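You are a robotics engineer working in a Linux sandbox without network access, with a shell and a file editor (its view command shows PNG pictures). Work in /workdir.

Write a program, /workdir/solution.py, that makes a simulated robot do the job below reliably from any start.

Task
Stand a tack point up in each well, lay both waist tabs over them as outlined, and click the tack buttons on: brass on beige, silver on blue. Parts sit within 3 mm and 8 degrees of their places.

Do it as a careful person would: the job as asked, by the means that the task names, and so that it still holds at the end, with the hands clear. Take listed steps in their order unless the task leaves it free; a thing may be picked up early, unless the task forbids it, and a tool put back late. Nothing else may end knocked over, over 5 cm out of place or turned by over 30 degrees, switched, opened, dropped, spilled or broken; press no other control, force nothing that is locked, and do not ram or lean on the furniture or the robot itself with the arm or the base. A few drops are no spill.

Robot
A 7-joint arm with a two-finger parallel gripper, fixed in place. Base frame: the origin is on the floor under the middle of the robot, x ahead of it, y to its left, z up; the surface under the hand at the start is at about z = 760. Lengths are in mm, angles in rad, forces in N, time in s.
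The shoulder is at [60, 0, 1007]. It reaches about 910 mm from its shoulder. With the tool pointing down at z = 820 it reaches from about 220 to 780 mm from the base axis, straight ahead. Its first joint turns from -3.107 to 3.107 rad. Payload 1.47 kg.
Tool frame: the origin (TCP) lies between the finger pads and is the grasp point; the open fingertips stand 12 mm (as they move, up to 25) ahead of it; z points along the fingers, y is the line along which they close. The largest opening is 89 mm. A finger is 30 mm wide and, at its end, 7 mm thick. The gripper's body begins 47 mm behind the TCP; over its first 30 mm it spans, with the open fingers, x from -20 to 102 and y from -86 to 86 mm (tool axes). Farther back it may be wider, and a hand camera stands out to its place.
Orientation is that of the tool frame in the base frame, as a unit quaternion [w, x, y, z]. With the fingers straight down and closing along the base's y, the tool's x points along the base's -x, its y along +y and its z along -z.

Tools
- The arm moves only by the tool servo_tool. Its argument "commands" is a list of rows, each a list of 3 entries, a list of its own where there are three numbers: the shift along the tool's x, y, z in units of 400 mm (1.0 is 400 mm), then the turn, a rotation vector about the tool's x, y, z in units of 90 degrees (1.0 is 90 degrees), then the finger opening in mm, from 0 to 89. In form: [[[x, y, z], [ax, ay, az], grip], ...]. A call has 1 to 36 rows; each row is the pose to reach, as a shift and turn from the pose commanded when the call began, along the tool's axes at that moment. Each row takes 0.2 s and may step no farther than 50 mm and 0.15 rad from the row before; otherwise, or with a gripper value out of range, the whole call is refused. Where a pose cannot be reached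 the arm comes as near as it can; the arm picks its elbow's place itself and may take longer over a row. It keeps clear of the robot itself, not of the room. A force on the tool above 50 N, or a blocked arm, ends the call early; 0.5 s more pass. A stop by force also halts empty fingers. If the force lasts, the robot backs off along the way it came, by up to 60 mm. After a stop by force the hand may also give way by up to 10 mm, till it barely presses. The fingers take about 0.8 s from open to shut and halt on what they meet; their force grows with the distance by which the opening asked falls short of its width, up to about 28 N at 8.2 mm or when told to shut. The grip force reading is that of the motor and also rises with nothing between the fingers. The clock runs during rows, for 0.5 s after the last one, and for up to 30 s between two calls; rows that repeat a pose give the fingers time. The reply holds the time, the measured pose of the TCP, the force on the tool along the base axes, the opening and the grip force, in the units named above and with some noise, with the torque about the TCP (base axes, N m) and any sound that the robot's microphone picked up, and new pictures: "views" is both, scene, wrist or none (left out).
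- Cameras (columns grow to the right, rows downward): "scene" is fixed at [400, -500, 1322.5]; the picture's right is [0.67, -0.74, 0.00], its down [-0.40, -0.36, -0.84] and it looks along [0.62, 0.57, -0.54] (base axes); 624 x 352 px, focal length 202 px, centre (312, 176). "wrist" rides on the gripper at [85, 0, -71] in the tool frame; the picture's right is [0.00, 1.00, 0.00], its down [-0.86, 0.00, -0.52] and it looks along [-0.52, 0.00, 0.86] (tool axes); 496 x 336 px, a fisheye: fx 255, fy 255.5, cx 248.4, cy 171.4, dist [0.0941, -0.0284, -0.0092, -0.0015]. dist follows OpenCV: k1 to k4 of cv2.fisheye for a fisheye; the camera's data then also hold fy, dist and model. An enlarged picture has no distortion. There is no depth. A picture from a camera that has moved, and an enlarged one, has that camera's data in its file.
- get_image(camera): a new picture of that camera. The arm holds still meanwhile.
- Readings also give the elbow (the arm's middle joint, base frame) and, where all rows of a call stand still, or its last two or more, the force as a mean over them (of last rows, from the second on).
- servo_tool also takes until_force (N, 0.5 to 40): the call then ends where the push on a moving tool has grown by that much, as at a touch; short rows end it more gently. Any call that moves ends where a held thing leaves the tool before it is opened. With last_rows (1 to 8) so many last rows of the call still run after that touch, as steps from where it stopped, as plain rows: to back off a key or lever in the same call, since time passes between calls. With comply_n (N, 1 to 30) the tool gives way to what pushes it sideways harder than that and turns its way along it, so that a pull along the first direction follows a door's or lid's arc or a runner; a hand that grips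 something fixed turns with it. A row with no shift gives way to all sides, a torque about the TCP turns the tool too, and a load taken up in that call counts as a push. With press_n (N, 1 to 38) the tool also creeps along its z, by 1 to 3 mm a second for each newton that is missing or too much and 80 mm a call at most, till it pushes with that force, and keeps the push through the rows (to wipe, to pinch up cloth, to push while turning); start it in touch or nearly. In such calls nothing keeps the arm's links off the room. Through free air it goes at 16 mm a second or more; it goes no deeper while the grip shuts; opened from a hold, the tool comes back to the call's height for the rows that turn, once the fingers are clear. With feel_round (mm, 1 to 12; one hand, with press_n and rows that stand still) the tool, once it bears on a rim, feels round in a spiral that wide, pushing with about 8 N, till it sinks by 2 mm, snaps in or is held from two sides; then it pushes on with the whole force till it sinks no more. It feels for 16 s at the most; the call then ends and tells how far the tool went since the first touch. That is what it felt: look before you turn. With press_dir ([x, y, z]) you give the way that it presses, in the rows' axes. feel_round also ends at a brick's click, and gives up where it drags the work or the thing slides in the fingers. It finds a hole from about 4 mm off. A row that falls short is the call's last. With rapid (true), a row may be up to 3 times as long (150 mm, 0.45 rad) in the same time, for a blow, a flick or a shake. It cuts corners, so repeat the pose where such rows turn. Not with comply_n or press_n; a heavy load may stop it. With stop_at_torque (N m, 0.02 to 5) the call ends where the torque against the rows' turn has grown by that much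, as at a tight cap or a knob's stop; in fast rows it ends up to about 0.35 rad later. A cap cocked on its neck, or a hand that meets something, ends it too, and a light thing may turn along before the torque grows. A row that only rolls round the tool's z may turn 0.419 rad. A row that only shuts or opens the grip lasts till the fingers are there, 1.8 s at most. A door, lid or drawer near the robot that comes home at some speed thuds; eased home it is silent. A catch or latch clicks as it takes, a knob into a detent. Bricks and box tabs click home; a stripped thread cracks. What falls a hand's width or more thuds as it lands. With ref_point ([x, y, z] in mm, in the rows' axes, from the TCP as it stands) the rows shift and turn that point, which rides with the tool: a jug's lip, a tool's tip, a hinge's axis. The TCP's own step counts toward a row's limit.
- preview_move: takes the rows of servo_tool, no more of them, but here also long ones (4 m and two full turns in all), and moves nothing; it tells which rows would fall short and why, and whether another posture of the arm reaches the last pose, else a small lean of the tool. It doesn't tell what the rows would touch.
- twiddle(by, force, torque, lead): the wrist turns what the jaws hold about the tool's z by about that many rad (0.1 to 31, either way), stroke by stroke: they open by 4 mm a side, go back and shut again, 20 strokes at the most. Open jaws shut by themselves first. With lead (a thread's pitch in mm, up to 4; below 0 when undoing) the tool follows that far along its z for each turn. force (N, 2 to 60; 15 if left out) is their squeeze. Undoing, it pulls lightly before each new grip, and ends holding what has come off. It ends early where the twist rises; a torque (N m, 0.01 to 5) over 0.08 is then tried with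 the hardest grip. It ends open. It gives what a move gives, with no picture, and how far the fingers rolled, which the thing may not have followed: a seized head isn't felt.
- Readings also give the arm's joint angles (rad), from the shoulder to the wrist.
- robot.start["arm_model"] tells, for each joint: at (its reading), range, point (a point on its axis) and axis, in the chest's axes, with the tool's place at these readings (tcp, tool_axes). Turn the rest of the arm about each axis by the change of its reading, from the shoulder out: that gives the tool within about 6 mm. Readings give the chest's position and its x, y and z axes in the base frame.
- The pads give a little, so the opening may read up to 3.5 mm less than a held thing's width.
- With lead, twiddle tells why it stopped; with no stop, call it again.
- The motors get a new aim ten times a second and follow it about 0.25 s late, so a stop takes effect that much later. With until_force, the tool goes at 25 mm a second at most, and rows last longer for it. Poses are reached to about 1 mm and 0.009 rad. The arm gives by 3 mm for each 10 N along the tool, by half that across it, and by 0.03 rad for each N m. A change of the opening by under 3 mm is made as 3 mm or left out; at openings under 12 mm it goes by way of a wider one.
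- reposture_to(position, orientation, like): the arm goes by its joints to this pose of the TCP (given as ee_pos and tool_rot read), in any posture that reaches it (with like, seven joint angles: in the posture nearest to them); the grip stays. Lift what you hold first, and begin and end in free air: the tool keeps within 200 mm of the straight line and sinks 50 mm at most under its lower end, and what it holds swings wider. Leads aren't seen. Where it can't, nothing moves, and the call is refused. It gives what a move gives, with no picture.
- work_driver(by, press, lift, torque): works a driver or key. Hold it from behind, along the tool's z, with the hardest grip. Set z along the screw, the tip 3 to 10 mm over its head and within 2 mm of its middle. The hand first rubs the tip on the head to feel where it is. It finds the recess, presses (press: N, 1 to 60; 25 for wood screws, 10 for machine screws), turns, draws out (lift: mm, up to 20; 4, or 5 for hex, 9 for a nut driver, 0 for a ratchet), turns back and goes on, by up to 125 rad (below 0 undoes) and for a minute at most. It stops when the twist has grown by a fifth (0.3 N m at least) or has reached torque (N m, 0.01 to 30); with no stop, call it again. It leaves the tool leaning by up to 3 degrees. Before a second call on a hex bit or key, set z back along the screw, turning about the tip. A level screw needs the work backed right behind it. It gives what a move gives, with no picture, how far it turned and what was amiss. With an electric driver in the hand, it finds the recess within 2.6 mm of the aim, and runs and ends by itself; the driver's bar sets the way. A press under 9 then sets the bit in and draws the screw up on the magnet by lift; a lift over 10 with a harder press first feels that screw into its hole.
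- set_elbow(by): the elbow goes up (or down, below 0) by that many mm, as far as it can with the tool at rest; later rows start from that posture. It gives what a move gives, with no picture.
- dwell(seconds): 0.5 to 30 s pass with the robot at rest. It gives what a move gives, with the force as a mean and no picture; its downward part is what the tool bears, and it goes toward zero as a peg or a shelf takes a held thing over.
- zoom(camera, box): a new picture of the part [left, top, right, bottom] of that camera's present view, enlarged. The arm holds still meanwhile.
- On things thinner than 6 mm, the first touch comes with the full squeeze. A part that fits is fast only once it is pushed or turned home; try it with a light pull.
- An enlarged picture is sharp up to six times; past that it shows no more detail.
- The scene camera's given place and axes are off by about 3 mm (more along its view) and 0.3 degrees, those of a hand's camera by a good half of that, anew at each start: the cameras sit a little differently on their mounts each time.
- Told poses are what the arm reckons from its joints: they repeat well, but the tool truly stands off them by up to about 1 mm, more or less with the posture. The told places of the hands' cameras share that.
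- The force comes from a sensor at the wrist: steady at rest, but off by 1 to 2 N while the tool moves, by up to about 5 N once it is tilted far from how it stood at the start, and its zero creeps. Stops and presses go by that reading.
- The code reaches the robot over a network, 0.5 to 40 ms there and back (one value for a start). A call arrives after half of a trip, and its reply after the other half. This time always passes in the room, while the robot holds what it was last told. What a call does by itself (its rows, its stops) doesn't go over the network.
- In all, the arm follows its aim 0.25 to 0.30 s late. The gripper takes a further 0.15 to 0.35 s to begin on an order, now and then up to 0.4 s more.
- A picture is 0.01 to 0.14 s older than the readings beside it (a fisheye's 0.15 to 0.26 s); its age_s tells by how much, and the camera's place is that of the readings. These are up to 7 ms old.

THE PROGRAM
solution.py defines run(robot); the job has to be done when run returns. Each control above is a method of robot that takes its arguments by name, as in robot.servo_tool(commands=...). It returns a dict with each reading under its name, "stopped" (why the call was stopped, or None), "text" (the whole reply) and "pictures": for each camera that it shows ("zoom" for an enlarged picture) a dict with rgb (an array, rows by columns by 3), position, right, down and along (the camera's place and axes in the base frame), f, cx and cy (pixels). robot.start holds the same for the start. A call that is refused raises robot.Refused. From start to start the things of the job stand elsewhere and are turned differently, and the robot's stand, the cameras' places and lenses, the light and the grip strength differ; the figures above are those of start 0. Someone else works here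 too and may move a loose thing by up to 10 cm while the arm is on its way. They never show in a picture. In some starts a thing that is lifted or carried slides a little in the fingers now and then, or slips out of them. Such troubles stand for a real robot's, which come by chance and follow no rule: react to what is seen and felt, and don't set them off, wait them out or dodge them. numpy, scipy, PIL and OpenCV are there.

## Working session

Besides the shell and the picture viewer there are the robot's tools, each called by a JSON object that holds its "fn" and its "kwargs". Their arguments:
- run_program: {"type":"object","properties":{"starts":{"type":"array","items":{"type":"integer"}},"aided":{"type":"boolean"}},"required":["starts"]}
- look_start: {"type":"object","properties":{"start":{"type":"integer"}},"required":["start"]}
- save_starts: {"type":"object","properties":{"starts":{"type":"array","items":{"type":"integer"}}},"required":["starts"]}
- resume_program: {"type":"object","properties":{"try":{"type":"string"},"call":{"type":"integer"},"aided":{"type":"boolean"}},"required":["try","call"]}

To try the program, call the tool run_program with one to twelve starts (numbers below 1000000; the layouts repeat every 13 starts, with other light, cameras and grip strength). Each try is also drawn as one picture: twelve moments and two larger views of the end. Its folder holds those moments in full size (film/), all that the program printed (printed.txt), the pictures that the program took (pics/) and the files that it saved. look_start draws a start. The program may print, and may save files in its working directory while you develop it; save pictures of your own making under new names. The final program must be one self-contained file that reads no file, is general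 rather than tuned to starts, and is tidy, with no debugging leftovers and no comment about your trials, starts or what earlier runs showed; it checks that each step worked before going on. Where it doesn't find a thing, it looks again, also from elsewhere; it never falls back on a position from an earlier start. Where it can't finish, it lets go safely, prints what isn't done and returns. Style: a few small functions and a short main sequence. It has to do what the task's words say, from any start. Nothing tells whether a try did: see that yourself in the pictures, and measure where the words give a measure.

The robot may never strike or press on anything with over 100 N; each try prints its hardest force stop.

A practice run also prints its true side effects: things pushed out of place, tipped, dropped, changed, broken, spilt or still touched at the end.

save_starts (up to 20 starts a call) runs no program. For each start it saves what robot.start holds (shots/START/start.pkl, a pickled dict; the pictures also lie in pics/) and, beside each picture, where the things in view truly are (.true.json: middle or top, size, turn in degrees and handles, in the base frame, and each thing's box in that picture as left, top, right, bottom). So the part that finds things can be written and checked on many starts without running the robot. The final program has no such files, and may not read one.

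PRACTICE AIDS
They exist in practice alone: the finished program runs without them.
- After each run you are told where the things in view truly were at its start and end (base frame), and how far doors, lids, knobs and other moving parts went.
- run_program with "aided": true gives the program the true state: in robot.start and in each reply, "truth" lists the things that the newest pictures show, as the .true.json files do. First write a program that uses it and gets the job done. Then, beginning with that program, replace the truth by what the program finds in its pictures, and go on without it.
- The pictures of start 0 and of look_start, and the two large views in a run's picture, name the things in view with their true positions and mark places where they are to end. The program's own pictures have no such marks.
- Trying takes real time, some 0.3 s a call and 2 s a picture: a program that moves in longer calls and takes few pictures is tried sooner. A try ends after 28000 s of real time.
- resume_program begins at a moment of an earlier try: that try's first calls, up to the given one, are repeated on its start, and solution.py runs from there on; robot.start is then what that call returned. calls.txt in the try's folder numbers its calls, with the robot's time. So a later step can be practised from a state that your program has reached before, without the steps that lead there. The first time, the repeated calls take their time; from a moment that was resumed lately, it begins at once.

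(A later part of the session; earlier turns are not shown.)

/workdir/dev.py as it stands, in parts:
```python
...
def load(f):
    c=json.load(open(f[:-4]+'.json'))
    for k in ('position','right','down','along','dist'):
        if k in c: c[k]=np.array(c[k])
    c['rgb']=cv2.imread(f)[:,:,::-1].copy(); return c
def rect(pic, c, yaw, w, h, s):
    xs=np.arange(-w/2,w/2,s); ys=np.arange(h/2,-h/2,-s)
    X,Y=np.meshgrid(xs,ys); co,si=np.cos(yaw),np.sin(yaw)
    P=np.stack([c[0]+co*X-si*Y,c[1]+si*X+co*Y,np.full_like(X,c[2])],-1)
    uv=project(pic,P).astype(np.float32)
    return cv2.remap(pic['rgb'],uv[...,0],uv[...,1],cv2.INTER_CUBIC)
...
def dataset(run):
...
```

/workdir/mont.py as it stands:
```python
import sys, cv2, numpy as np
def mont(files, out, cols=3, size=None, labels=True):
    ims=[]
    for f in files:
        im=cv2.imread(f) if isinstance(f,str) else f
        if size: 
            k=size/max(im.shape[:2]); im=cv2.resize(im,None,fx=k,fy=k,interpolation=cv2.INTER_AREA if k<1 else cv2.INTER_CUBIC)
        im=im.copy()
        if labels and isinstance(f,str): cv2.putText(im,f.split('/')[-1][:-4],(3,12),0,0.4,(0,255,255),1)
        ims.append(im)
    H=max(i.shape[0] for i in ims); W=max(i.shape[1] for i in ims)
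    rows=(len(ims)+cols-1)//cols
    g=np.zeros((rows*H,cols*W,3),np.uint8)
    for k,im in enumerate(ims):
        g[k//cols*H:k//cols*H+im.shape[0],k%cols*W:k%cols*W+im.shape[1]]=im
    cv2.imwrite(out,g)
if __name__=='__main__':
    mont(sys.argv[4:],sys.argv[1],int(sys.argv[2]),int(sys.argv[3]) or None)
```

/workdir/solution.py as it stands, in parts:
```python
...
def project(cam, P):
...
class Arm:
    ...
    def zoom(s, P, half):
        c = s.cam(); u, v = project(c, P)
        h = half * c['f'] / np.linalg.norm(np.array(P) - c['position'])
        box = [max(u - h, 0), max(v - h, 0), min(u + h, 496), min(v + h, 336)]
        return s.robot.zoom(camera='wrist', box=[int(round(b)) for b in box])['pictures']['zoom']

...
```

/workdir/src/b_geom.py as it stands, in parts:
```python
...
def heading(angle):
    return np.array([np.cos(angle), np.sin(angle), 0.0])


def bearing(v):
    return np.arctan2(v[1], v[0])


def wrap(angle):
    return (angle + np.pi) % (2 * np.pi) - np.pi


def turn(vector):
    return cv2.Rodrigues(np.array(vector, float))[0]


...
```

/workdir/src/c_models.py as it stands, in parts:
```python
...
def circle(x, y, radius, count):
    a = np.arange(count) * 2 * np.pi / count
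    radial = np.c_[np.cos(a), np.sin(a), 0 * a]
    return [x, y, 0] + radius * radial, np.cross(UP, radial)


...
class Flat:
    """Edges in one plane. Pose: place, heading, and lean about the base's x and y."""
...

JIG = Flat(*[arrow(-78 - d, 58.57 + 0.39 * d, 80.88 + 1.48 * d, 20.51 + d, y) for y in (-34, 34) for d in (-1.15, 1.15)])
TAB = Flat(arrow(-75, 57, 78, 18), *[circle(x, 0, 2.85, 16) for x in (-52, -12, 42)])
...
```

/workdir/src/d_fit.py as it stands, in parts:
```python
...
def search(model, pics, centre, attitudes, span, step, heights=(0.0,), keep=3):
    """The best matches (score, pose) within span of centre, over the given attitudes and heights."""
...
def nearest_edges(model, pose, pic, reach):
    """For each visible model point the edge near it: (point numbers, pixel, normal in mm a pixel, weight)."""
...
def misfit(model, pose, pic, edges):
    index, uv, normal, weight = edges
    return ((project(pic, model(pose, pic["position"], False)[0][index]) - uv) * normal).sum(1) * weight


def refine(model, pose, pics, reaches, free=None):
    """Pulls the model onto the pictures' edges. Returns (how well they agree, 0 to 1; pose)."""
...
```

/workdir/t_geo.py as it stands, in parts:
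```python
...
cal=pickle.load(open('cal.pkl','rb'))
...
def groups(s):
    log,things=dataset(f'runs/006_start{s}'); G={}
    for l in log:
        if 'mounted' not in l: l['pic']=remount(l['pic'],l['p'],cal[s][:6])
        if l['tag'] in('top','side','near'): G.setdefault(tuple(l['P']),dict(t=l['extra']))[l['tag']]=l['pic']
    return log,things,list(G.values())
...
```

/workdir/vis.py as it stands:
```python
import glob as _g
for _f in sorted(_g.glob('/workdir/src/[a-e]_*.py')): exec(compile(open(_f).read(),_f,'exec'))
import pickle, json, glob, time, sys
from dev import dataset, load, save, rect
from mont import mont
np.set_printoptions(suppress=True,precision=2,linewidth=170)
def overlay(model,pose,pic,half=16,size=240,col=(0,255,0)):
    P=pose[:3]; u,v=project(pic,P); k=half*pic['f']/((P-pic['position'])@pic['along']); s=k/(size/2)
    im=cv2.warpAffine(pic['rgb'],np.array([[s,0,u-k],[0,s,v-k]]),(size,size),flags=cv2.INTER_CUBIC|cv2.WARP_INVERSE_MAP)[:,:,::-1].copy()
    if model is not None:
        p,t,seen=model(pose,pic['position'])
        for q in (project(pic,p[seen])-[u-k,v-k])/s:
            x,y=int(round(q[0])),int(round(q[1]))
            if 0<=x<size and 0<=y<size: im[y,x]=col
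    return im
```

View /workdir/v/a.png

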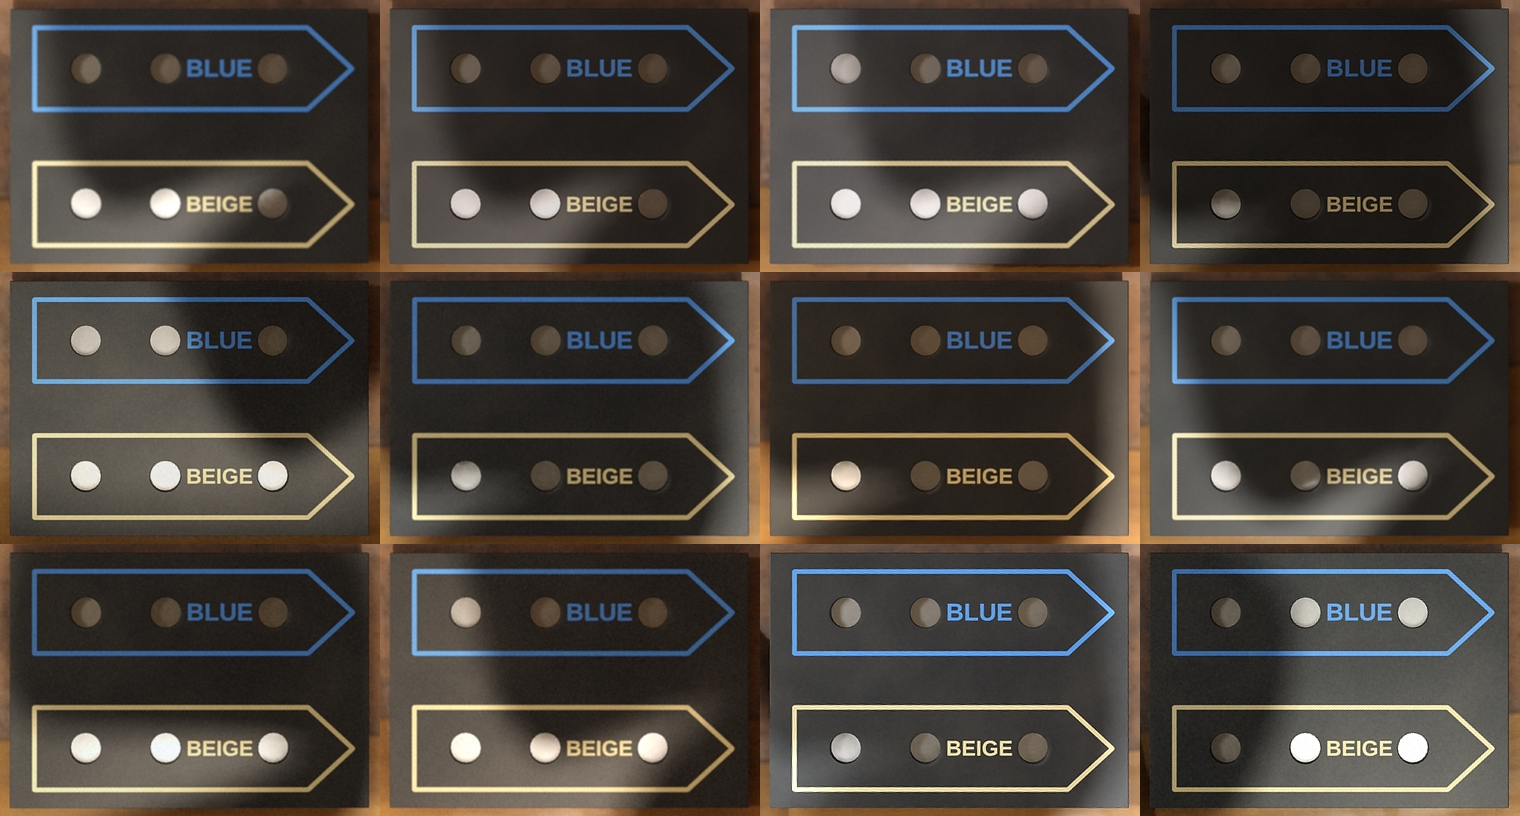

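View /workdir/v/b.png

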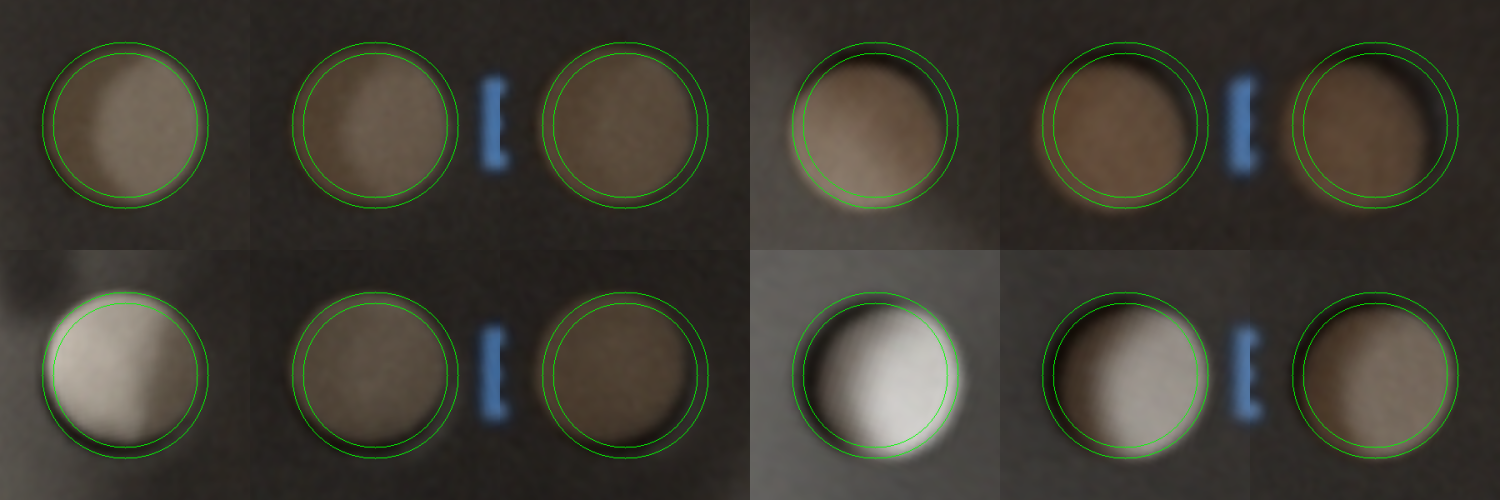

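```bash
cd /workdir; cat > t_well.py <<'E'
from t_geo import *
res={}
for s in range(13,25):
    log,things,G=groups(s); x=cal[s]; J=x[6:9]; yaw=x[9]
    L=[l['pic'] for l in log if l['tag']=='jig']; R=turn(yaw*UP)
    for wy in (-34,34):
      for wx in (-52,-12,42):
        M=Flat(circle(0,0,7.4,48))
        q,p=refine(M,np.r_[J+R@[wx,wy,-1.5],0,0,0],L,(1.5,1,0.8),free=[0,1,2])
        res.setdefault((wx,wy),[]).append((p[:3]-J)@R)
for k,v in res.items(): print(k,np.median(v,0),np.std(v,0))
ims=[]
for s in range(13,25):
    log,things,G=groups(s)
    for l in log:
        if l['tag']=='tab':
            t=l['extra']; c=np.r_[t['centre'][:2],776]
            t0=time.time()
            f=search(TAB,[l['pic']],c,[(a,0,0) for a in np.radians(np.arange(0,360,2))],12,0.8,keep=180)
            sc,pose=f[0]; other=max(a for a,p in f if abs(wrap(p[3]-pose[3]))>0.3)
            q,p=refine(TAB,pose,[l['pic']],(1.5,1,0.6),free=[0,1,3])
            print(s,t['name'],round(sc,2),round(other,2),round(q,2),(p[:3]-t['centre'])@turn(p[3]*UP),np.degrees(wrap(p[3]-np.radians(t['yaw']))).round(1),round(time.time()-t0,1))
            if s in (13,16,19,22):
                im=rect(l['pic'],p[:3],p[3],170,56,0.22)[:,:,::-1].copy()
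                for q in TAB.points: cv2.circle(im,(int(round((q[0]+85)/0.22)),int(round((28-q[1])/0.22))),1,(0,255,0),-1)
                ims.append(im)
mont(ims,'v/a.png',2)
E
python3 t_well.py
```

```text
(-52, -34) [-52.55 -33.93  -1.99] [0.05 0.05 0.24]
(-12, -34) [-12.54 -33.91  -1.79] [0.07 0.04 0.38]
(42, -34) [ 41.51 -33.9   -1.15] [0.08 0.04 0.28]
(-52, 34) [-52.49  34.03  -1.72] [0.07 0.03 0.38]
(-12, 34) [-12.52  34.05  -1.47] [0.12 0.02 0.34]
(42, 34) [41.4  34.05 -1.19] [0.09 0.04 0.27]
13 beige waist tab 0.95 0.66 0.63 [-1.97 -0.06  2.  ] -0.5 0.6
13 blue waist tab 0.94 0.69 0.72 [-1.86 -0.59  2.  ] -0.6 0.6
14 beige waist tab 0.93 0.66 0.77 [-1.54 -0.14  2.  ] 0.5 0.6
14 blue waist tab 0.92 0.7 0.75 [-1.92 -0.01  2.  ] 0.4 0.6
15 beige waist tab 0.93 0.68 0.74 [-1.09 -1.29  2.  ] 0.4 0.6
15 blue waist tab 0.9 0.7 0.75 [-1.2  -1.62  2.  ] 0.3 0.6
16 beige waist tab 0.96 0.67 0.79 [-1.43  0.03  2.  ] 0.5 0.6
16 blue waist tab 0.94 0.66 0.79 [-1.29  0.63  2.  ] 0.5 0.6
17 beige waist tab 0.89 0.68 0.77 [-0.75 -0.59  2.  ] 0.1 0.6
17 blue waist tab 0.85 0.66 0.75 [-1.13 -0.22  2.  ] 0.1 0.6
18 beige waist tab 0.9 0.65 0.77 [-1.27 -0.72  2.  ] -0.0 0.6
18 blue waist tab 0.9 0.66 0.77 [-1.14 -0.82  2.  ] -0.1 0.6
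19 beige waist tab 0.94 0.66 0.79 [-1.08  0.53  2.  ] 0.3 0.6
19 blue waist tab 0.93 0.68 0.77 [-1.12  0.62  2.  ] 0.3 0.6
20 beige waist tab 0.88 0.69 0.75 [-1.63  0.08  2.  ] -0.1 0.6
20 blue waist tab 0.89 0.66 0.74 [-1.35 -0.8   2.  ] -0.1 0.6
21 beige waist tab 0.94 0.57 0.41 [-3.55  6.71  2.  ] 1.2 0.6
21 blue waist tab 0.94 0.67 0.79 [-1.49 -0.5   2.  ] 0.2 0.6
22 beige waist tab 0.92 0.66 0.68 [-0.61 -0.92  2.  ] -0.3 0.6
22 blue waist tab 0.93 0.67 0.74 [-0.99 -0.55  2.  ] -0.3 0.6
23 beige waist tab 0.92 0.67 0.8 [-1.08 -0.36  2.  ] 0.1 0.6
23 blue waist tab 0.94 0.67 0.79 [-1.11 -0.5   2.  ] 0.0 0.6
24 beige waist tab 0.96 0.66 0.79 [-1.8  -0.27  2.  ] 0.4 0.6
24 blue waist tab 0.96 0.67 0.79 [-1.26 -0.03  2.  ] 0.4 0.6
```

View /workdir/v/a.png

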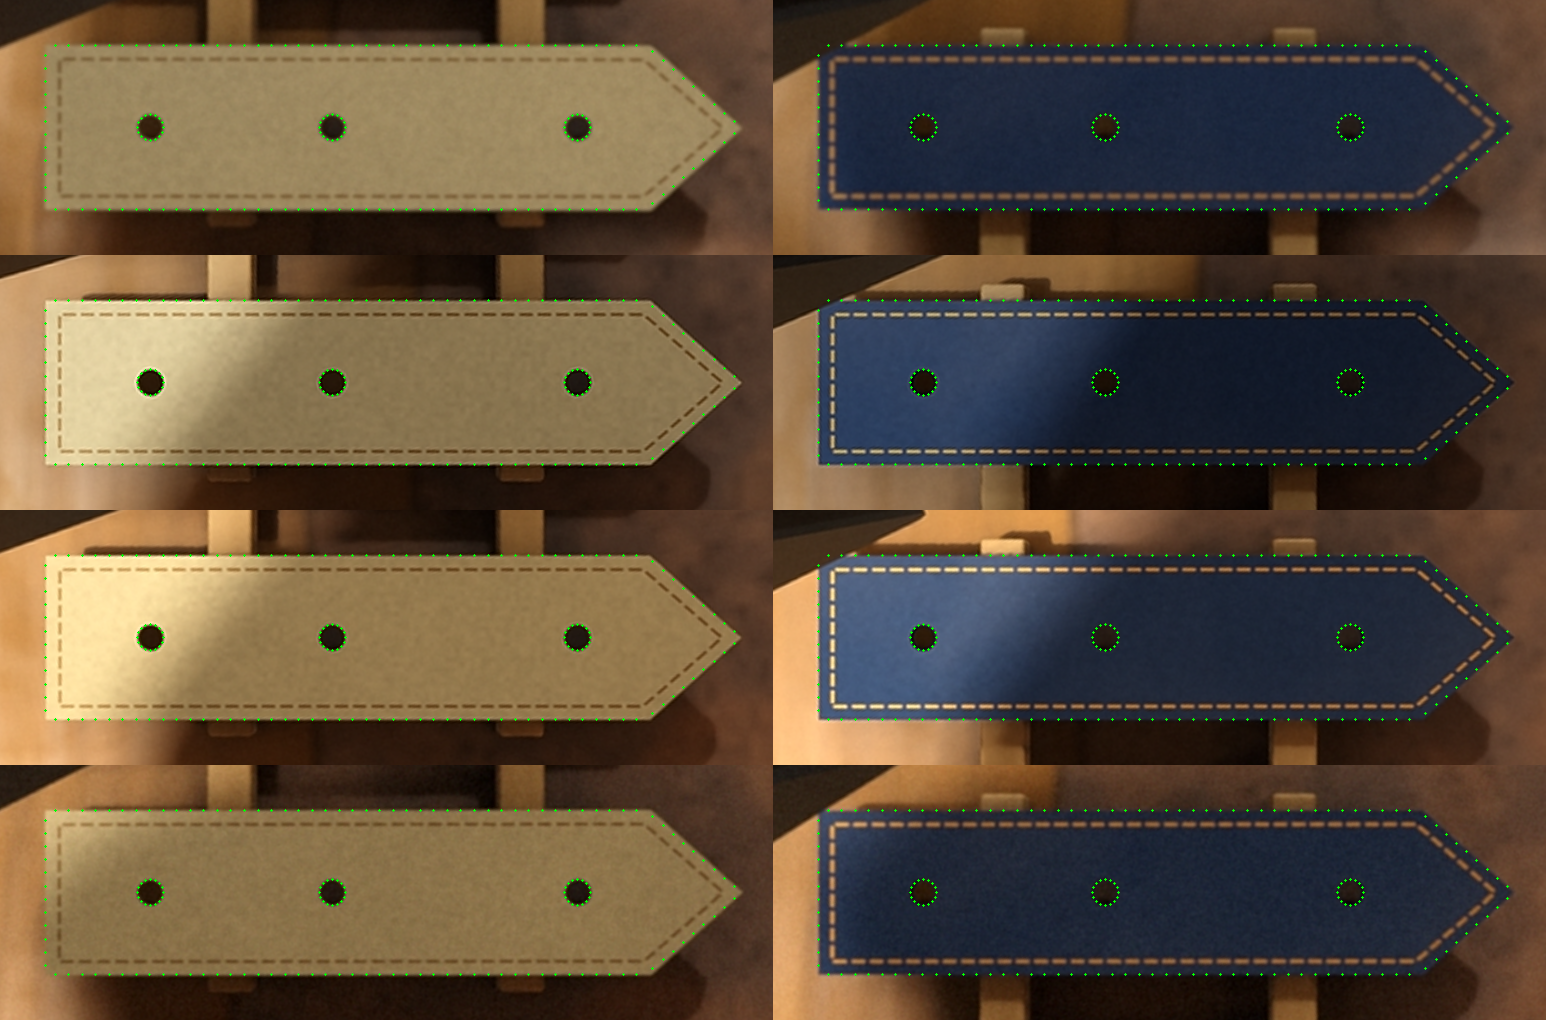

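```bash
cd /workdir; python3 - <<'E'
from t_geo import *
log,things,G=groups(21)
for t in things:
    if 'waist' in t['name'] or 'rest' in t['name']: print(t)
ims=[l['file'] for l in log if l['tag']=='tab']
mont(ims,'v/a.png',2)
import collections
for s in range(13,25):
    log,things=dataset(f'runs/006_start{s}')
    print(s,dict(collections.Counter(t['name'] for t in things)))
E
```

```text
{'name': 'beige waist tab', 'centre': [219.0, 641.0, 774.0], 'size': [153.0, 36.0, 4.0], 'yaw': 51.0, 'tilt': 0, 'foot_top_z': [772.0, 776.0]}
{'name': 'blue waist tab', 'centre': [163.0, 686.0, 774.0], 'size': [153.0, 36.0, 4.0], 'yaw': 51.0, 'tilt': 0, 'foot_top_z': [772.0, 776.0]}
{'name': 'tab rest', 'centre': [189.0, 660.0, 766.0], 'size': [116.0, 75.0, 12.0], 'yaw': -39.0, 'tilt': 0, 'foot_top_z': [760.0, 772.0]}
13 {'button jig': 1, 'beige waist tab': 1, 'copper tack': 6, 'blue waist tab': 1, 'brass tack button': 3, 'silver tack button': 3, 'green button board': 1, 'mending basket': 1, 'tab rest': 1, 'denim patch': 1, 'twill facing strip': 1, 'pencil': 1, 'twill pocket piece': 1, 'black bobbin': 1, 'lint roller': 1, 'sliders drawer': 1, 'spares drawer': 1}
14 {'button jig': 1, 'beige waist tab': 1, 'copper tack': 6, 'blue waist tab': 1, 'brass tack button': 3, 'silver tack button': 3, 'green button board': 1, 'denim patch': 1, 'tab rest': 1, 'twill facing strip': 1, 'mending basket': 1, 'twill pocket piece': 1, 'empty bobbin': 1, 'black bobbin': 1, 'lint roller': 1, 'pencil': 1}
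15 {'button jig': 1, 'beige waist tab': 1, 'copper tack': 6, 'blue waist tab': 1, 'brass tack button': 3, 'silver tack button': 3, 'mending basket': 1, 'denim patch': 1, 'tab rest': 1, 'green button board': 1, 'lint roller': 1, 'pencil': 1, 'twill facing strip': 1}
16 {'button jig': 1, 'beige waist tab': 1, 'blue waist tab': 1, 'copper tack': 6, 'brass tack button': 3, 'silver tack button': 5, 'tab rest': 1, 'denim patch': 1, 'twill pocket piece': 1, 'green button board': 1, 'mending basket': 1, 'pencil': 1, 'lint roller': 1, 'creased striped cloth': 1, 'felt pressing mat': 1, 'empty bobbin': 1, 'twill facing strip': 1, 'black bobbin': 1}
17 {'button jig': 1, 'beige waist tab': 1, 'copper tack': 6, 'blue waist tab': 1, 'brass tack button': 3, 'silver tack button': 3, 'tab rest': 1, 'denim patch': 1, 'green button board': 1, 'mending basket': 1, 'twill pocket piece': 1, 'twill facing strip': 1, 'lint roller': 1, 'pencil': 1}
18 {'button jig': 1, 'beige waist tab': 1, 'blue waist tab': 1, 'brass tack button': 3, 'silver tack button': 3, 'tab rest': 1, 'copper tack': 6, 'green button board': 1, 'denim patch': 1, 'twill facing strip': 1, 'mending basket': 1, 'pencil': 1, 'twill pocket piece': 1, 'empty bobbin': 1, 'lint roller': 1}
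19 {'button jig': 1, 'beige waist tab': 1, 'copper tack': 6, 'blue waist tab': 1, 'brass tack button': 3, 'silver tack button': 3, 'tab rest': 1, 'denim patch': 1, 'green button board': 1, 'mending basket': 1, 'twill pocket piece': 1, 'twill facing strip': 1, 'lint roller': 1, 'pencil': 1}
20 {'button jig': 1, 'beige waist tab': 1, 'copper tack': 7, 'blue waist tab': 1, 'brass tack button': 3, 'silver tack button': 3, 'green button board': 1, 'mending basket': 1, 'tab rest': 1, 'denim patch': 1, 'twill pocket piece': 1, 'twill facing strip': 1, 'lint roller': 1, 'pencil': 1}
21 {'button jig': 1, 'beige waist tab': 1, 'copper tack': 6, 'blue waist tab': 1, 'brass tack button': 3, 'silver tack button': 3, 'mending basket': 1, 'green button board': 1, 'denim patch': 1, 'tab rest': 1, 'twill facing strip': 1, 'pencil': 1, 'lint roller': 1}
22 {'button jig': 1, 'beige waist tab': 1, 'blue waist tab': 1, 'brass tack button': 3, 'silver tack button': 3, 'tab rest': 1, 'green button board': 1, 'copper tack': 6, 'denim patch': 1, 'twill facing strip': 1, 'mending basket': 1, 'pencil': 1, 'twill pocket piece': 1, 'empty bobbin': 1, 'black bobbin': 1, 'lint roller': 1, 'sliders drawer': 1}
23 {'button jig': 1, 'beige waist tab': 1, 'copper tack': 6, 'blue waist tab': 1, 'brass tack button': 3, 'silver tack button': 3, 'green button board': 1, 'tab rest': 1, 'denim patch': 1, 'twill facing strip': 1, 'mending basket': 1, 'twill pocket piece': 1, 'empty bobbin': 1, 'lint roller': 1, 'pencil': 1}
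24 {'button jig': 1, 'beige waist tab': 1, 'blue waist tab': 1, 'brass tack button': 3, 'silver tack button': 3, 'tab rest': 1, 'denim patch': 1, 'twill pocket piece': 1, 'empty bobbin': 1, 'copper tack': 7, 'green button board': 1, 'mending basket': 1, 'creased striped cloth': 1, 'twill facing strip': 1, 'lint roller': 1, 'pencil': 1}
```

View /workdir/v/a.png

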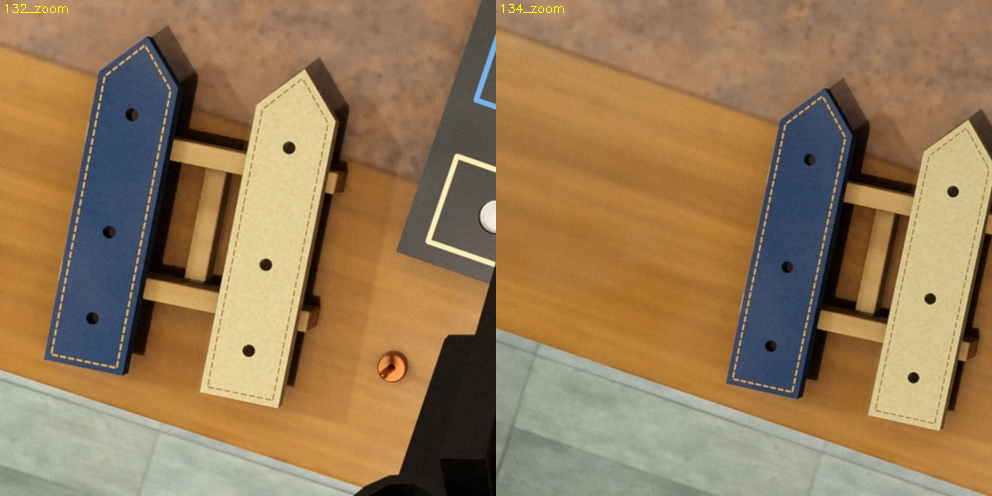

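```bash
cd /workdir; python3 - <<'E'
import pickle,numpy as np
np.set_printoptions(suppress=True,precision=3)
s=pickle.load(open('shots/0/start.pkl','rb'))
m=s['arm_model']; print(m)
print({k:v for k,v in s['pictures']['wrist'].items() if k!='rgb'})
E
sed -i 's/arrow(-78 - d, 58.57 + 0.39 \* d, 80.88 + 1.48 \* d/arrow(-77.5 - d, 59.07 + 0.39 * d, 81.38 + 1.48 * d/' src/c_models.py; grep -n "^JIG" src/c_models.py; python3 t_cal.py | tail -3
```

```text
{'at': [0.58154, -0.10786, -0.01693, 2.06996, -0.00262, 1.17984, -2.5775], 'range': [[-3.05433, 3.05433], [-2.02458, 2.05949], [-3.05433, 3.05433], [-0.05236, 3.15905], [-3.05433, 3.05433], [-1.65806, 3.10669], [-3.05433, 3.05433]], 'point': [[60.0, 0.0, 0.0], [60.0, 0.0, 0.0], [33.6, -17.3, 291.3], [77.7, 10.6, 296.9], [370.1, 195.9, 238.0], [370.1, 195.9, 238.0], [434.3, 236.6, 141.0]], 'axis': [[0.0, 0.0, 1.0], [-0.5493, 0.8356, 0.0], [-0.09, -0.0591, 0.9942], [-0.5351, 0.8448, 0.0018], [0.7806, 0.4953, -0.3813], [-0.536, 0.8442, -0.0006], [0.0002, -0.0006, -1.0]], 'slides': [False, False, False, False, False, False, False], 'tcp': [434.3, 236.5, -8.8], 'tool_axes': [[-1.0, -0.0016, -0.0002], [-0.0016, 1.0, -0.0006], [0.0002, -0.0006, -1.0]]}
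{'position': array([ 348.6,  237. , 1068.7]), 'right': array([-0.002,  1.   , -0.   ]), 'down': array([0.855, 0.002, 0.518]), 'along': array([ 0.518,  0.001, -0.855]), 'f': 255.0, 'cx': 248.4, 'cy': 171.4, 'fy': 255.5, 'dist': array([ 0.094, -0.028, -0.009, -0.002]), 'model': 'fisheye', 'age_s': 0.183}
70:JIG = Flat(*[arrow(-77.5 - d, 59.07 + 0.39 * d, 81.38 + 1.48 * d, 20.51 + d, y) for y in (-34, 34) for d in (-1.15, 1.15)])
22 0.87 0.7 [2.3 3.1] 0.0 1.4 | 0.97 0.77; 0.95 0.74; 0.94 0.75; 0.92 0.75; [ 2.18 -0.55  1.9 ] [ 0.06  0.13 -0.03] [298.2  509.87 773.54] 0.12
23 0.88 0.71 [2.  0.8] -1.0 1.4 | 0.99 0.85; 0.98 0.86; 0.98 0.86; 0.97 0.82; [ 1.11 -1.31 -1.68] [-0.08 -0.06 -0.06] [404.59 430.45 773.33] 0.07
24 0.88 0.68 [2.7 0.1] 0.0 1.5 | 0.98 0.83; 0.98 0.85; 0.96 0.82; 0.97 0.84; [-2.8   1.61  2.03] [-0.16  0.18 -0.01] [198.2  473.04 773.52] 0.08
```

```bash
cd /workdir; cat > build.sh <<'E'
#!/bin/sh
# usage: build.sh [experiment.py]  -> solution.py
cd /workdir
if [ -n "$1" ]; then cat src/[a-y]_*.py "$@" > solution.py; else cat src/*.py > solution.py; fi
python3 -m py_compile solution.py && wc -l solution.py
E
chmod +x build.sh
cat > src/f_arm.py <<'E'

# ---------------------------------------------------------------- the arm and its camera

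SHOULDER = np.array([60.0, 0.0, 1007.0])


def attitude(yaw, pitch=0.0):
    """Tool axes with the camera looking toward yaw. At pitch 0 the fingers point straight down."""
    c, s = np.cos(yaw), np.sin(yaw)
    return np.array([[-c, -s, 0], [-s, c, 0], [0, 0, -1.0]]) @ turn([0, pitch, 0])


def roll(p, R):
    """About what the last joint reads at this pose."""
    return wrap(bearing(p - SHOULDER) - bearing(R[:, 1]) - np.pi / 2)


def reachable(p, R, margin=0.0):
    wrist = p - 247 * R[:, 2] - SHOULDER
    along = wrist @ R[:, 2]
    return np.hypot(along, np.sqrt(wrist @ wrist - along ** 2) - 76) < 640 - margin and abs(roll(p, R)) < 2.75


def fingertips(opening):
    """How far the fingertips stand ahead of the TCP."""
    return np.sqrt(55 ** 2 - (opening / 2 - 9) ** 2) - 30


class Arm:
    def __init__(self, robot):
        self.robot = robot
        self.note(robot.start)
        self.grip = 89.0
        pic = robot.start["pictures"]["wrist"]
        self.lens = {key: pic[key] for key in ("f", "fy", "cx", "cy", "dist")}
        self.camera_axes = self.R.T @ np.c_[pic["right"], pic["down"], pic["along"]]
        self.mount = np.r_[(pic["position"] - self.p) @ self.R @ self.camera_axes, 0, 0, 0]

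    def note(self, reply):
        self.reply = reply
        self.p = np.array(reply["ee_pos"], float)
        self.R = Rotation.from_quat(np.roll(reply["tool_rot"], -1)).as_matrix()
        return reply

    def move(self, p=None, R=None, grip=None, step=40.0, hold=2, **options):
        """Goes straight to a pose."""
        self.grip = self.grip if grip is None else float(grip)
        shift = np.zeros(3) if p is None else (p - self.p) @ self.R
        swing = np.zeros(3) if R is None else Rotation.from_matrix(self.R.T @ R).as_rotvec()
        count = int(np.clip(np.ceil(max(np.linalg.norm(shift) / step, np.linalg.norm(swing) / 0.12)), 1, 36 - hold))
        shares = np.minimum(np.arange(1, count + hold + 1) / count, 1)
        rows = [[list(s * shift / 400), list(s * swing / (np.pi / 2)), self.grip] for s in shares]
        return self.note(self.robot.servo_tool(commands=rows, **options))

    def travel(self, p, R):
        """Goes through free air to a pose, ending with the elbow up."""
        like = [bearing(p - SHOULDER), 0.4, 0.0, 1.7, 0.0, 1.2, roll(p, R)]
        quaternion = np.roll(Rotation.from_matrix(R).as_quat(), 1)
        return self.note(self.robot.reposture_to(position=list(p), orientation=list(quaternion), like=like))

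    def stand_off(self, point, R, distance):
        """Where the TCP is when the camera has the point in the middle of its view."""
        return point - R @ self.camera_axes @ (self.mount[:3] + distance * UP)

    def look(self, point, half):
        """An enlarged picture of what lies within half of the point."""
        A = self.R @ self.camera_axes
        camera = mounted(dict(self.lens, tcp=self.p, told=A), self.mount)
        u, v = project(camera, point)
        size = max(half * camera["f"] / np.linalg.norm(point - camera["position"]), 42)
        u, v = np.clip(u, size, 496 - size), np.clip(v, min(size, 168), max(336 - size, 168))
        box = np.clip([u - size, v - size, u + size, v + size], 0, [496, 336, 496, 336])
        return self.picture(self.robot.zoom(camera="wrist", box=[int(b) for b in box])["pictures"]["zoom"])

    def glance(self):
        """The camera's whole view."""
        return self.picture(self.robot.get_image(camera="wrist")["pictures"]["wrist"])

    def picture(self, pic):
        return mounted(dict(pic, tcp=self.p, tool=self.R, told=np.c_[pic["right"], pic["down"], pic["along"]]), self.mount)


def mounted(pic, mount):
    """The picture's camera data for a camera that sits on the hand as mount says (place, turn)."""
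    A = pic["told"] @ turn(mount[3:])
    return dict(pic, position=pic["tcp"] + A @ mount[:3], right=A[:, 0], down=A[:, 1], along=A[:, 2])
E
cat > xcommon.py <<'E'

import pickle
np.set_printoptions(suppress=True, precision=2, linewidth=200)
TRUTH = {}
def spy(robot):
    for name in ('servo_tool', 'reposture_to', 'zoom', 'get_image', 'dwell'):
        def wrapf(f, name):
            def g(**kw):
                r = f(**kw)
                if r.get('truth'): TRUTH['last'] = r['truth']
                return r
            return g
        setattr(robot, name, wrapf(getattr(robot, name), name))
def say(a, tag):
    r = a.reply
    print(tag, 't', r['t'], a.p, 'F', r['force'], 'open', r['opening'], r['finger_force'], r['stopped'] or '', [l for l in r['text'].split('\n') if 'sound' in l.lower()])
def near_truth(P, r=12):
    return [(t['name'], t['centre'], t['tilt']) for t in TRUTH['last'] if np.linalg.norm(np.array(t['centre']) - P) < r]
def calibrate(a, J):
    az = bearing(J - SHOULDER); R = attitude(az + np.pi, 0.54)
    a.move(np.r_[a.p[:2], 1130]); say(a, 'up')
    a.travel(a.stand_off(J, R, 460), R); say(a, 'wide'); print(a.reply['joint angles'])
    w = a.glance()
    sc, pose = search(JIG, [w], np.r_[w['position'][:2], 773], [(t, 0, 0) for t in np.radians(np.arange(0, 360, 3))], 300, 1.6)[0]
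    pics, poses = [], []
    for psi, pitch, d in [(-180, 25, 330), (-60, 0, 220), (-180, 0, 200), (-300, 0, 220)]:
        R = attitude(az + np.radians(psi), np.radians(pitch)); p = a.stand_off(pose[:3], R, d)
        a.travel(p, R); print(a.reply['t'], a.p - p, np.array(a.reply['joint angles']), roll(p, R))
        pic = a.look(pose[:3], 115); pics.append(pic)
        sc, p = search(JIG, [pic], pose[:3], [(pose[3] + t, 0, 0) for t in np.radians(np.arange(-3, 3.1, 0.75))], 10, 0.6)[0]
        poses.append(refine(JIG, p, [pic], (1.5, 1, 0.6, 0.6))[1])
    edges = [nearest_edges(JIG, p, pic, 0.6) for p, pic in zip(poses, pics)]
    m0 = a.mount
    fun = lambda x: np.concatenate([misfit(JIG, np.r_[x[6:], 0, 0], mounted(pic, x[:6]), e) for pic, e in zip(pics, edges)] + [(x[:6] - m0) / [2, 2, 2, .004, .004, .004]])
    x = least_squares(fun, np.r_[m0, poses[0][:4]], x_scale='jac').x
    print('cal', x[:3] - m0[:3], np.degrees(x[3:6]), x[6:], np.std(fun(x)))
    a.mount = x[:6]
    return np.r_[x[6:], 0, 0]
def sphere(step):
    out = []
    for tilt in np.arange(0, np.pi + 0.01, step):
        n = max(1, round(2 * np.pi * np.sin(tilt) / step))
        out += [tilt * heading(2 * np.pi * k / n)[:2] for k in range(n)]
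    return out
E
cat > exp5.py <<'E'
def run(robot):
    spy(robot); a = Arm(robot); T = robot.start['truth']
    jig = calibrate(a, np.r_[[t for t in T if t['name'] == 'button jig'][0]['centre'][:2], 773])
    R = attitude(jig[3]) if reachable(jig[:3], attitude(jig[3])) else attitude(jig[3] + np.pi)
    a.travel(jig[:3] + 60 * UP, R); a.move(grip=0); say(a, 'closed')
    a.move(jig[:3] + 30 * UP); say(a, 'over')
    a.move(jig[:3] + 20 * UP, step=1, until_force=3); say(a, 'touch'); print(a.reply['text'])
    a.move(jig[:3] + 60 * UP, grip=22); say(a, 'off')
    tacks = [t for t in T if t['name'] == 'copper tack' and t['tilt'] == 0]
    for t, (wx, wy) in zip(tacks[:2], [(-52, -34), (-12, -34)]):
        P = np.array(t['centre']); yaw = bearing(P - SHOULDER) + np.pi; pics = []
        for dy in (1.2, 0):
            R = attitude(yaw + dy); a.travel(P + 85 * UP, R); pics.append(a.look(P, 20))
        sc, pose = search(TACK, pics, P, [(0, 0)], 6, 0.3, heights=(-1, 0, 1))[0]
        q, pose = refine(TACK, pose, pics, (1, 0.7, 0.4), free=[0, 1, 2]); print('tack', P, pose, sc, q)
        G = np.r_[pose[:2], t['foot_top_z'][0] + 5.5 + 25] - 10 * R[:, 0]
        a.move(G + 15 * UP); a.move(G, until_force=4); say(a, 'down'); print(G)
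        a.look(P, 20)
        a.move(grip=0); say(a, 'shut')
        held = (pose[:3] - a.p) @ a.R; print('held', held)
        a.look(P, 20)
        a.move(G + 60 * UP); say(a, 'lift')
        a.look(a.p + a.R @ held, 20); print(near_truth(a.p + a.R @ held))
        W = jig[:3] + turn(jig[3] * UP) @ [wx, wy, -3 + 7.5]
        R = attitude(jig[3] + np.pi / 2); R = R if abs(roll(W, R)) < 1.6 else attitude(jig[3] - np.pi / 2)
        held[1] = 0; G = W - R @ held
        a.travel(G + 50 * UP, R); say(a, 'above'); a.look(a.p + a.R @ held, 20)
        a.move(G + 7 * UP, R); say(a, 'near'); print(G); a.look(W, 20)
        a.move(G - 3 * UP, R, step=1, until_force=3); say(a, 'in'); a.look(W, 20); print(W, near_truth(W))
        a.move(grip=22); a.move(G + 60 * UP); a.look(W, 20); print(near_truth(W))
E
./build.sh xcommon.py exp5.py
```

```text
395 solution.py
```

{"fn": "run_program", "kwargs": {"starts": [0], "aided": true}}

```text
start 0: the program ran to its end; ended at 68 s after 56 calls; force stops 0; side effects: none; picture: runs/007_start0/film.png
truly, at the start (base frame, mm): button jig middle [365.0, 531.0, 766.0], turned -45.0 degrees; beige waist tab middle [260.0, 611.0, 774.0], turned 50.0 degrees; copper tack middle [438.0, 318.0, 773.0], turned -125.0 degrees; copper tack middle [312.0, 360.0, 767.0], turned -88.0 degrees; copper tack middle [568.0, 301.0, 767.0], turned -33.0 degrees; blue waist tab middle [205.0, 658.0, 774.0], turned 50.0 degrees; copper tack middle [489.0, 235.0, 767.0], turned -47.0 degrees; copper tack middle [243.0, 519.0, 767.0], turned -32.0 degrees; copper tack middle [531.0, 550.0, 767.0], turned -83.0 degrees; brass tack button middle [360.0, 355.0, 765.0], turned -33.0 degrees; brass tack button middle [525.0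, 266.0, 765.0], turned 95.0 degrees; brass tack button middle [397.0, 288.0, 765.0], turned 72.0 degrees; silver tack button middle [276.0, 403.0, 765.0], turned -72.0 degrees; silver tack button middle [185.0, 508.0, 765.0], turned 15.0 degrees; silver tack button middle [339.0, 422.0, 765.0], turned 0.0 degrees; green button board middle [485.0, 365.0, 763.0], turned -45.0 degrees
truly, at the end (base frame, mm): button jig middle [365.0, 531.0, 766.0], turned -45.0 degrees; beige waist tab middle [260.0, 611.0, 774.0], turned 50.0 degrees; copper tack middle [304.0, 544.0, 778.0], turned -120.0 degrees; copper tack middle [333.0, 516.0, 778.0], turned -98.0 degrees; copper tack middle [568.0, 301.0, 767.0], turned -33.0 degrees; blue waist tab middle [205.0, 658.0, 774.0], turned 50.0 degrees; copper tack middle [489.0, 235.0, 767.0], turned -47.0 degrees; copper tack middle [243.0, 519.0, 767.0], turned -32.0 degrees; copper tack middle [531.0, 550.0, 767.0], turned -83.0 degrees; brass tack button middle [360.0, 355.0, 765.0], turned -33.0 degrees; brass tack button middle [525.0, 266.0, 765.0], turned 95.0 degrees; brass tack button middle [397.0, 288.0, 765.0], turned 72.0 degrees; silver tack button middle [185.0, 508.0, 765.0], turned 15.0 degrees; silver tack button middle [339.0, 422.0, 765.0], turned 0.0 degrees; tab rest middle [230.0, 632.0, 766.0], turned -40.0 degrees; denim patch middle [421.0, 658.0, 763.0], its own corners [[368.0, 643.0, 761.0], [432.0, 615.0, 761.0], [471.0, 672.0, 761.0], [409.0, 701.0, 761.0]], 100% lying open
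d by as much as was asked; the commanded pose now lies on the row's line, as far along as the tool got []
t: 27.6
ee_pos: [365.1, 531.6, 797.3]
tool_rot: [0.001, 0.388, 0.922, 0.0]
force: [0.1, -0.3, 0.5]
torque: [0.03, 0.01, 0.0]
opening: 0.0
finger_force: 20.8
joint angles: [1.011, 0.675, 0.049, 1.588, -0.044, 0.88, -1.269]
elbow: [177.0, 191.0, 1203.0]
joints allow a turn about the tool's z of: [4.887, -2.269]
chest position: [-0.2, -0.0, 1006.9]
chest axes: [[1.0, 0.0, 0.0], [0.0, 1.0, 0.0], [0.0, 0.0, 1.0]]
stopped in row 10: the force on the tool changed by as much as was asked; the commanded pose now lies on the row's line, as far along as the tool got
off t 28.7 [363.7 530.8 833.5] F [0.1, -0.1, 0.0] open 22.0 0.1  []
tack [438. 318. 773.] [438.79 318.66 773.82   0.     0.  ] 0.7577396631240845 0.5939030434957798
down t 36.6 [431.2 312.1 796.7] F [0.1, 0.1, 0.0] open 22.0 0.0  []
[431.13 312.23 796.5 ]
shut t 38.4 [431.2 312.1 796.7] F [0.2, 0.0, 0.0] open 4.0 25.5  []
held [10.03 -0.11 22.88]
lift t 39.7 [431.7 312.1 856.5] F [0.0, 0.1, 0.0] open 4.0 25.6  []
[('copper tack', [439.0, 318.0, 833.0], 0)]
above t 41.0 [295.9 537.7 849.3] F [0.1, 0.0, 0.0] open 4.0 25.7  []
near t 42.4 [297.9 537.  808.4] F [0.0, 0.0, 0.0] open 4.0 26.0  []
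[296.9  537.36 800.43]
in t 45.3 [297.1 538.  800.4] F [0.1, -0.3, 0.2] open 4.0 25.7 stopped in row 12: the force on the tool changed by as much as was asked; the commanded pose now lies on the row's line, as far along as the tool got []
[304.07 544.38 777.55] [('copper tack', [304.0, 544.0, 778.0], 0)]
[('copper tack', [304.0, 544.0, 778.0], 0)]
tack [312. 360. 767.] [312.85 359.64 765.74   0.     0.  ] 0.6726149320602417 0.5504373520609323
down t 55.8 [307.2 351.6 789.6] F [0.0, 0.1, 0.1] open 22.0 0.1  []
[307.12 351.44 790.5 ]
shut t 57.6 [307.2 351.6 789.6] F [0.1, 0.0, 0.1] open 4.0 25.9  []
held [ 9.78  0.   23.88]
lift t 58.9 [307.8 351.3 851. ] F [0.1, 0.0, 0.0] open 4.0 25.4  []
[('copper tack', [314.0, 359.0, 829.0], 0)]
above t 60.4 [324.9 509.  851.6] F [-0.2, -0.2, -0.1] open 4.0 25.5  []
near t 61.7 [325.2 508.5 808.5] F [-0.2, -0.1, 0.1] open 4.0 25.2  []
[325.06 508.95 801.43]
in t 64.7 [325.3 509.  799.8] F [0.1, 0.1, 0.2] open 4.0 25.0 stopped in row 12: the force on the tool changed by as much as was asked; the commanded pose now lies on the row's line, as far along as the tool got []
[332.05 515.79 777.55] [('copper tack', [333.0, 516.0, 778.0], 0)]
[('copper tack', [333.0, 516.0, 778.0], 0)]
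```

```bash
cd /workdir; head -22 runs/007_start0/printed.txt | cut -c1-220; ls runs/007_start0/pics | tr '\n' ' '; python3 mont.py v/a.png 5 300 $(ls runs/007_start0/pics/*zoom.png | tail -n +5 | head -20)
```

```text
up t 1.8 [ 434.1  236.  1130. ] F [0.1, -0.2, 0.1] open 88.7 0.0  []
wide t 5.4 [ 347.3  501.5 1128.6] F [0.2, -0.3, -0.3] open 88.7 0.0  []
[0.922, -0.061, 0.124, 1.859, 0.016, 0.805, -0.012]
7.8 [ 0.1  -0.62 -0.07] [ 1.04  0.15  0.02  1.92 -0.01  0.63  0.01] 0.005186361679494489
10.9 [0.3  0.15 0.05] [ 1.03  0.52  0.08  1.55 -0.04  1.07 -2.03] -2.049054500885096
14.0 [0.41 0.44 0.05] [ 1.04  0.66  0.02  1.38 -0.01  1.1   0.01] 0.004968906066421308
17.2 [ 0.72 -0.19  0.25] [ 1.05  0.52 -0.05  1.55  0.03  1.07  2.04] 2.0578054815094857
cal [ 0.76  1.9  -1.27] [-0.27 -0.18  0.14] [364.74 531.   773.05   5.49] 0.14218774423067146
closed t 23.9 [364.7 531.  832.9] F [-0.1, -0.2, 0.1] open 0.0 20.2  []
over t 25.1 [364.7 530.7 803.1] F [0.1, 0.0, 0.1] open 0.0 20.6  []
touch t 27.6 [365.1 531.6 797.3] F [0.1, -0.3, 0.5] open 0.0 20.8 stopped in row 10: the force on the tool changed by as much as was asked; the commanded pose now lies on the row's line, as far along as the tool got []
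t: 27.6
ee_pos: [365.1, 531.6, 797.3]
tool_rot: [0.001, 0.388, 0.922, 0.0]
force: [0.1, -0.3, 0.5]
torque: [0.03, 0.01, 0.0]
opening: 0.0
finger_force: 20.8
joint angles: [1.011, 0.675, 0.049, 1.588, -0.044, 0.88, -1.269]
elbow: [177.0, 191.0, 1203.0]
joints allow a turn about the tool's z of: [4.887, -2.269]
chest position: [-0.2, -0.0, 1006.9]
000_scene.json 000_scene.png 000_wrist.json 000_wrist.png 004_wrist.json 004_wrist.png 006_zoom.json 006_zoom.png 009_zoom.json 009_zoom.png 011_zoom.json 011_zoom.png 014_zoom.json 014_zoom.png 023_zoom.json 023_zoom.png 025_zoom.json 025_zoom.png 029_zoom.json 029_zoom.png 031_zoom.json 031_zoom.png 033_zoom.json 033_zoom.png 035_zoom.json 035_zoom.png 038_zoom.json 038_zoom.png 040_zoom.json 040_zoom.png 044_zoom.json 044_zoom.png 046_zoom.json 046_zoom.png 048_zoom.json 048_zoom.png 052_zoom.json 052_zoom.png 054_zoom.json 054_zoom.png 056_zoom.json 056_zoom.png 059_zoom.json 059_zoom.png 061_zoom.json 061_zoom.png 063_zoom.json 063_zoom.png 067_zoom.json 067_zoom.png 
```

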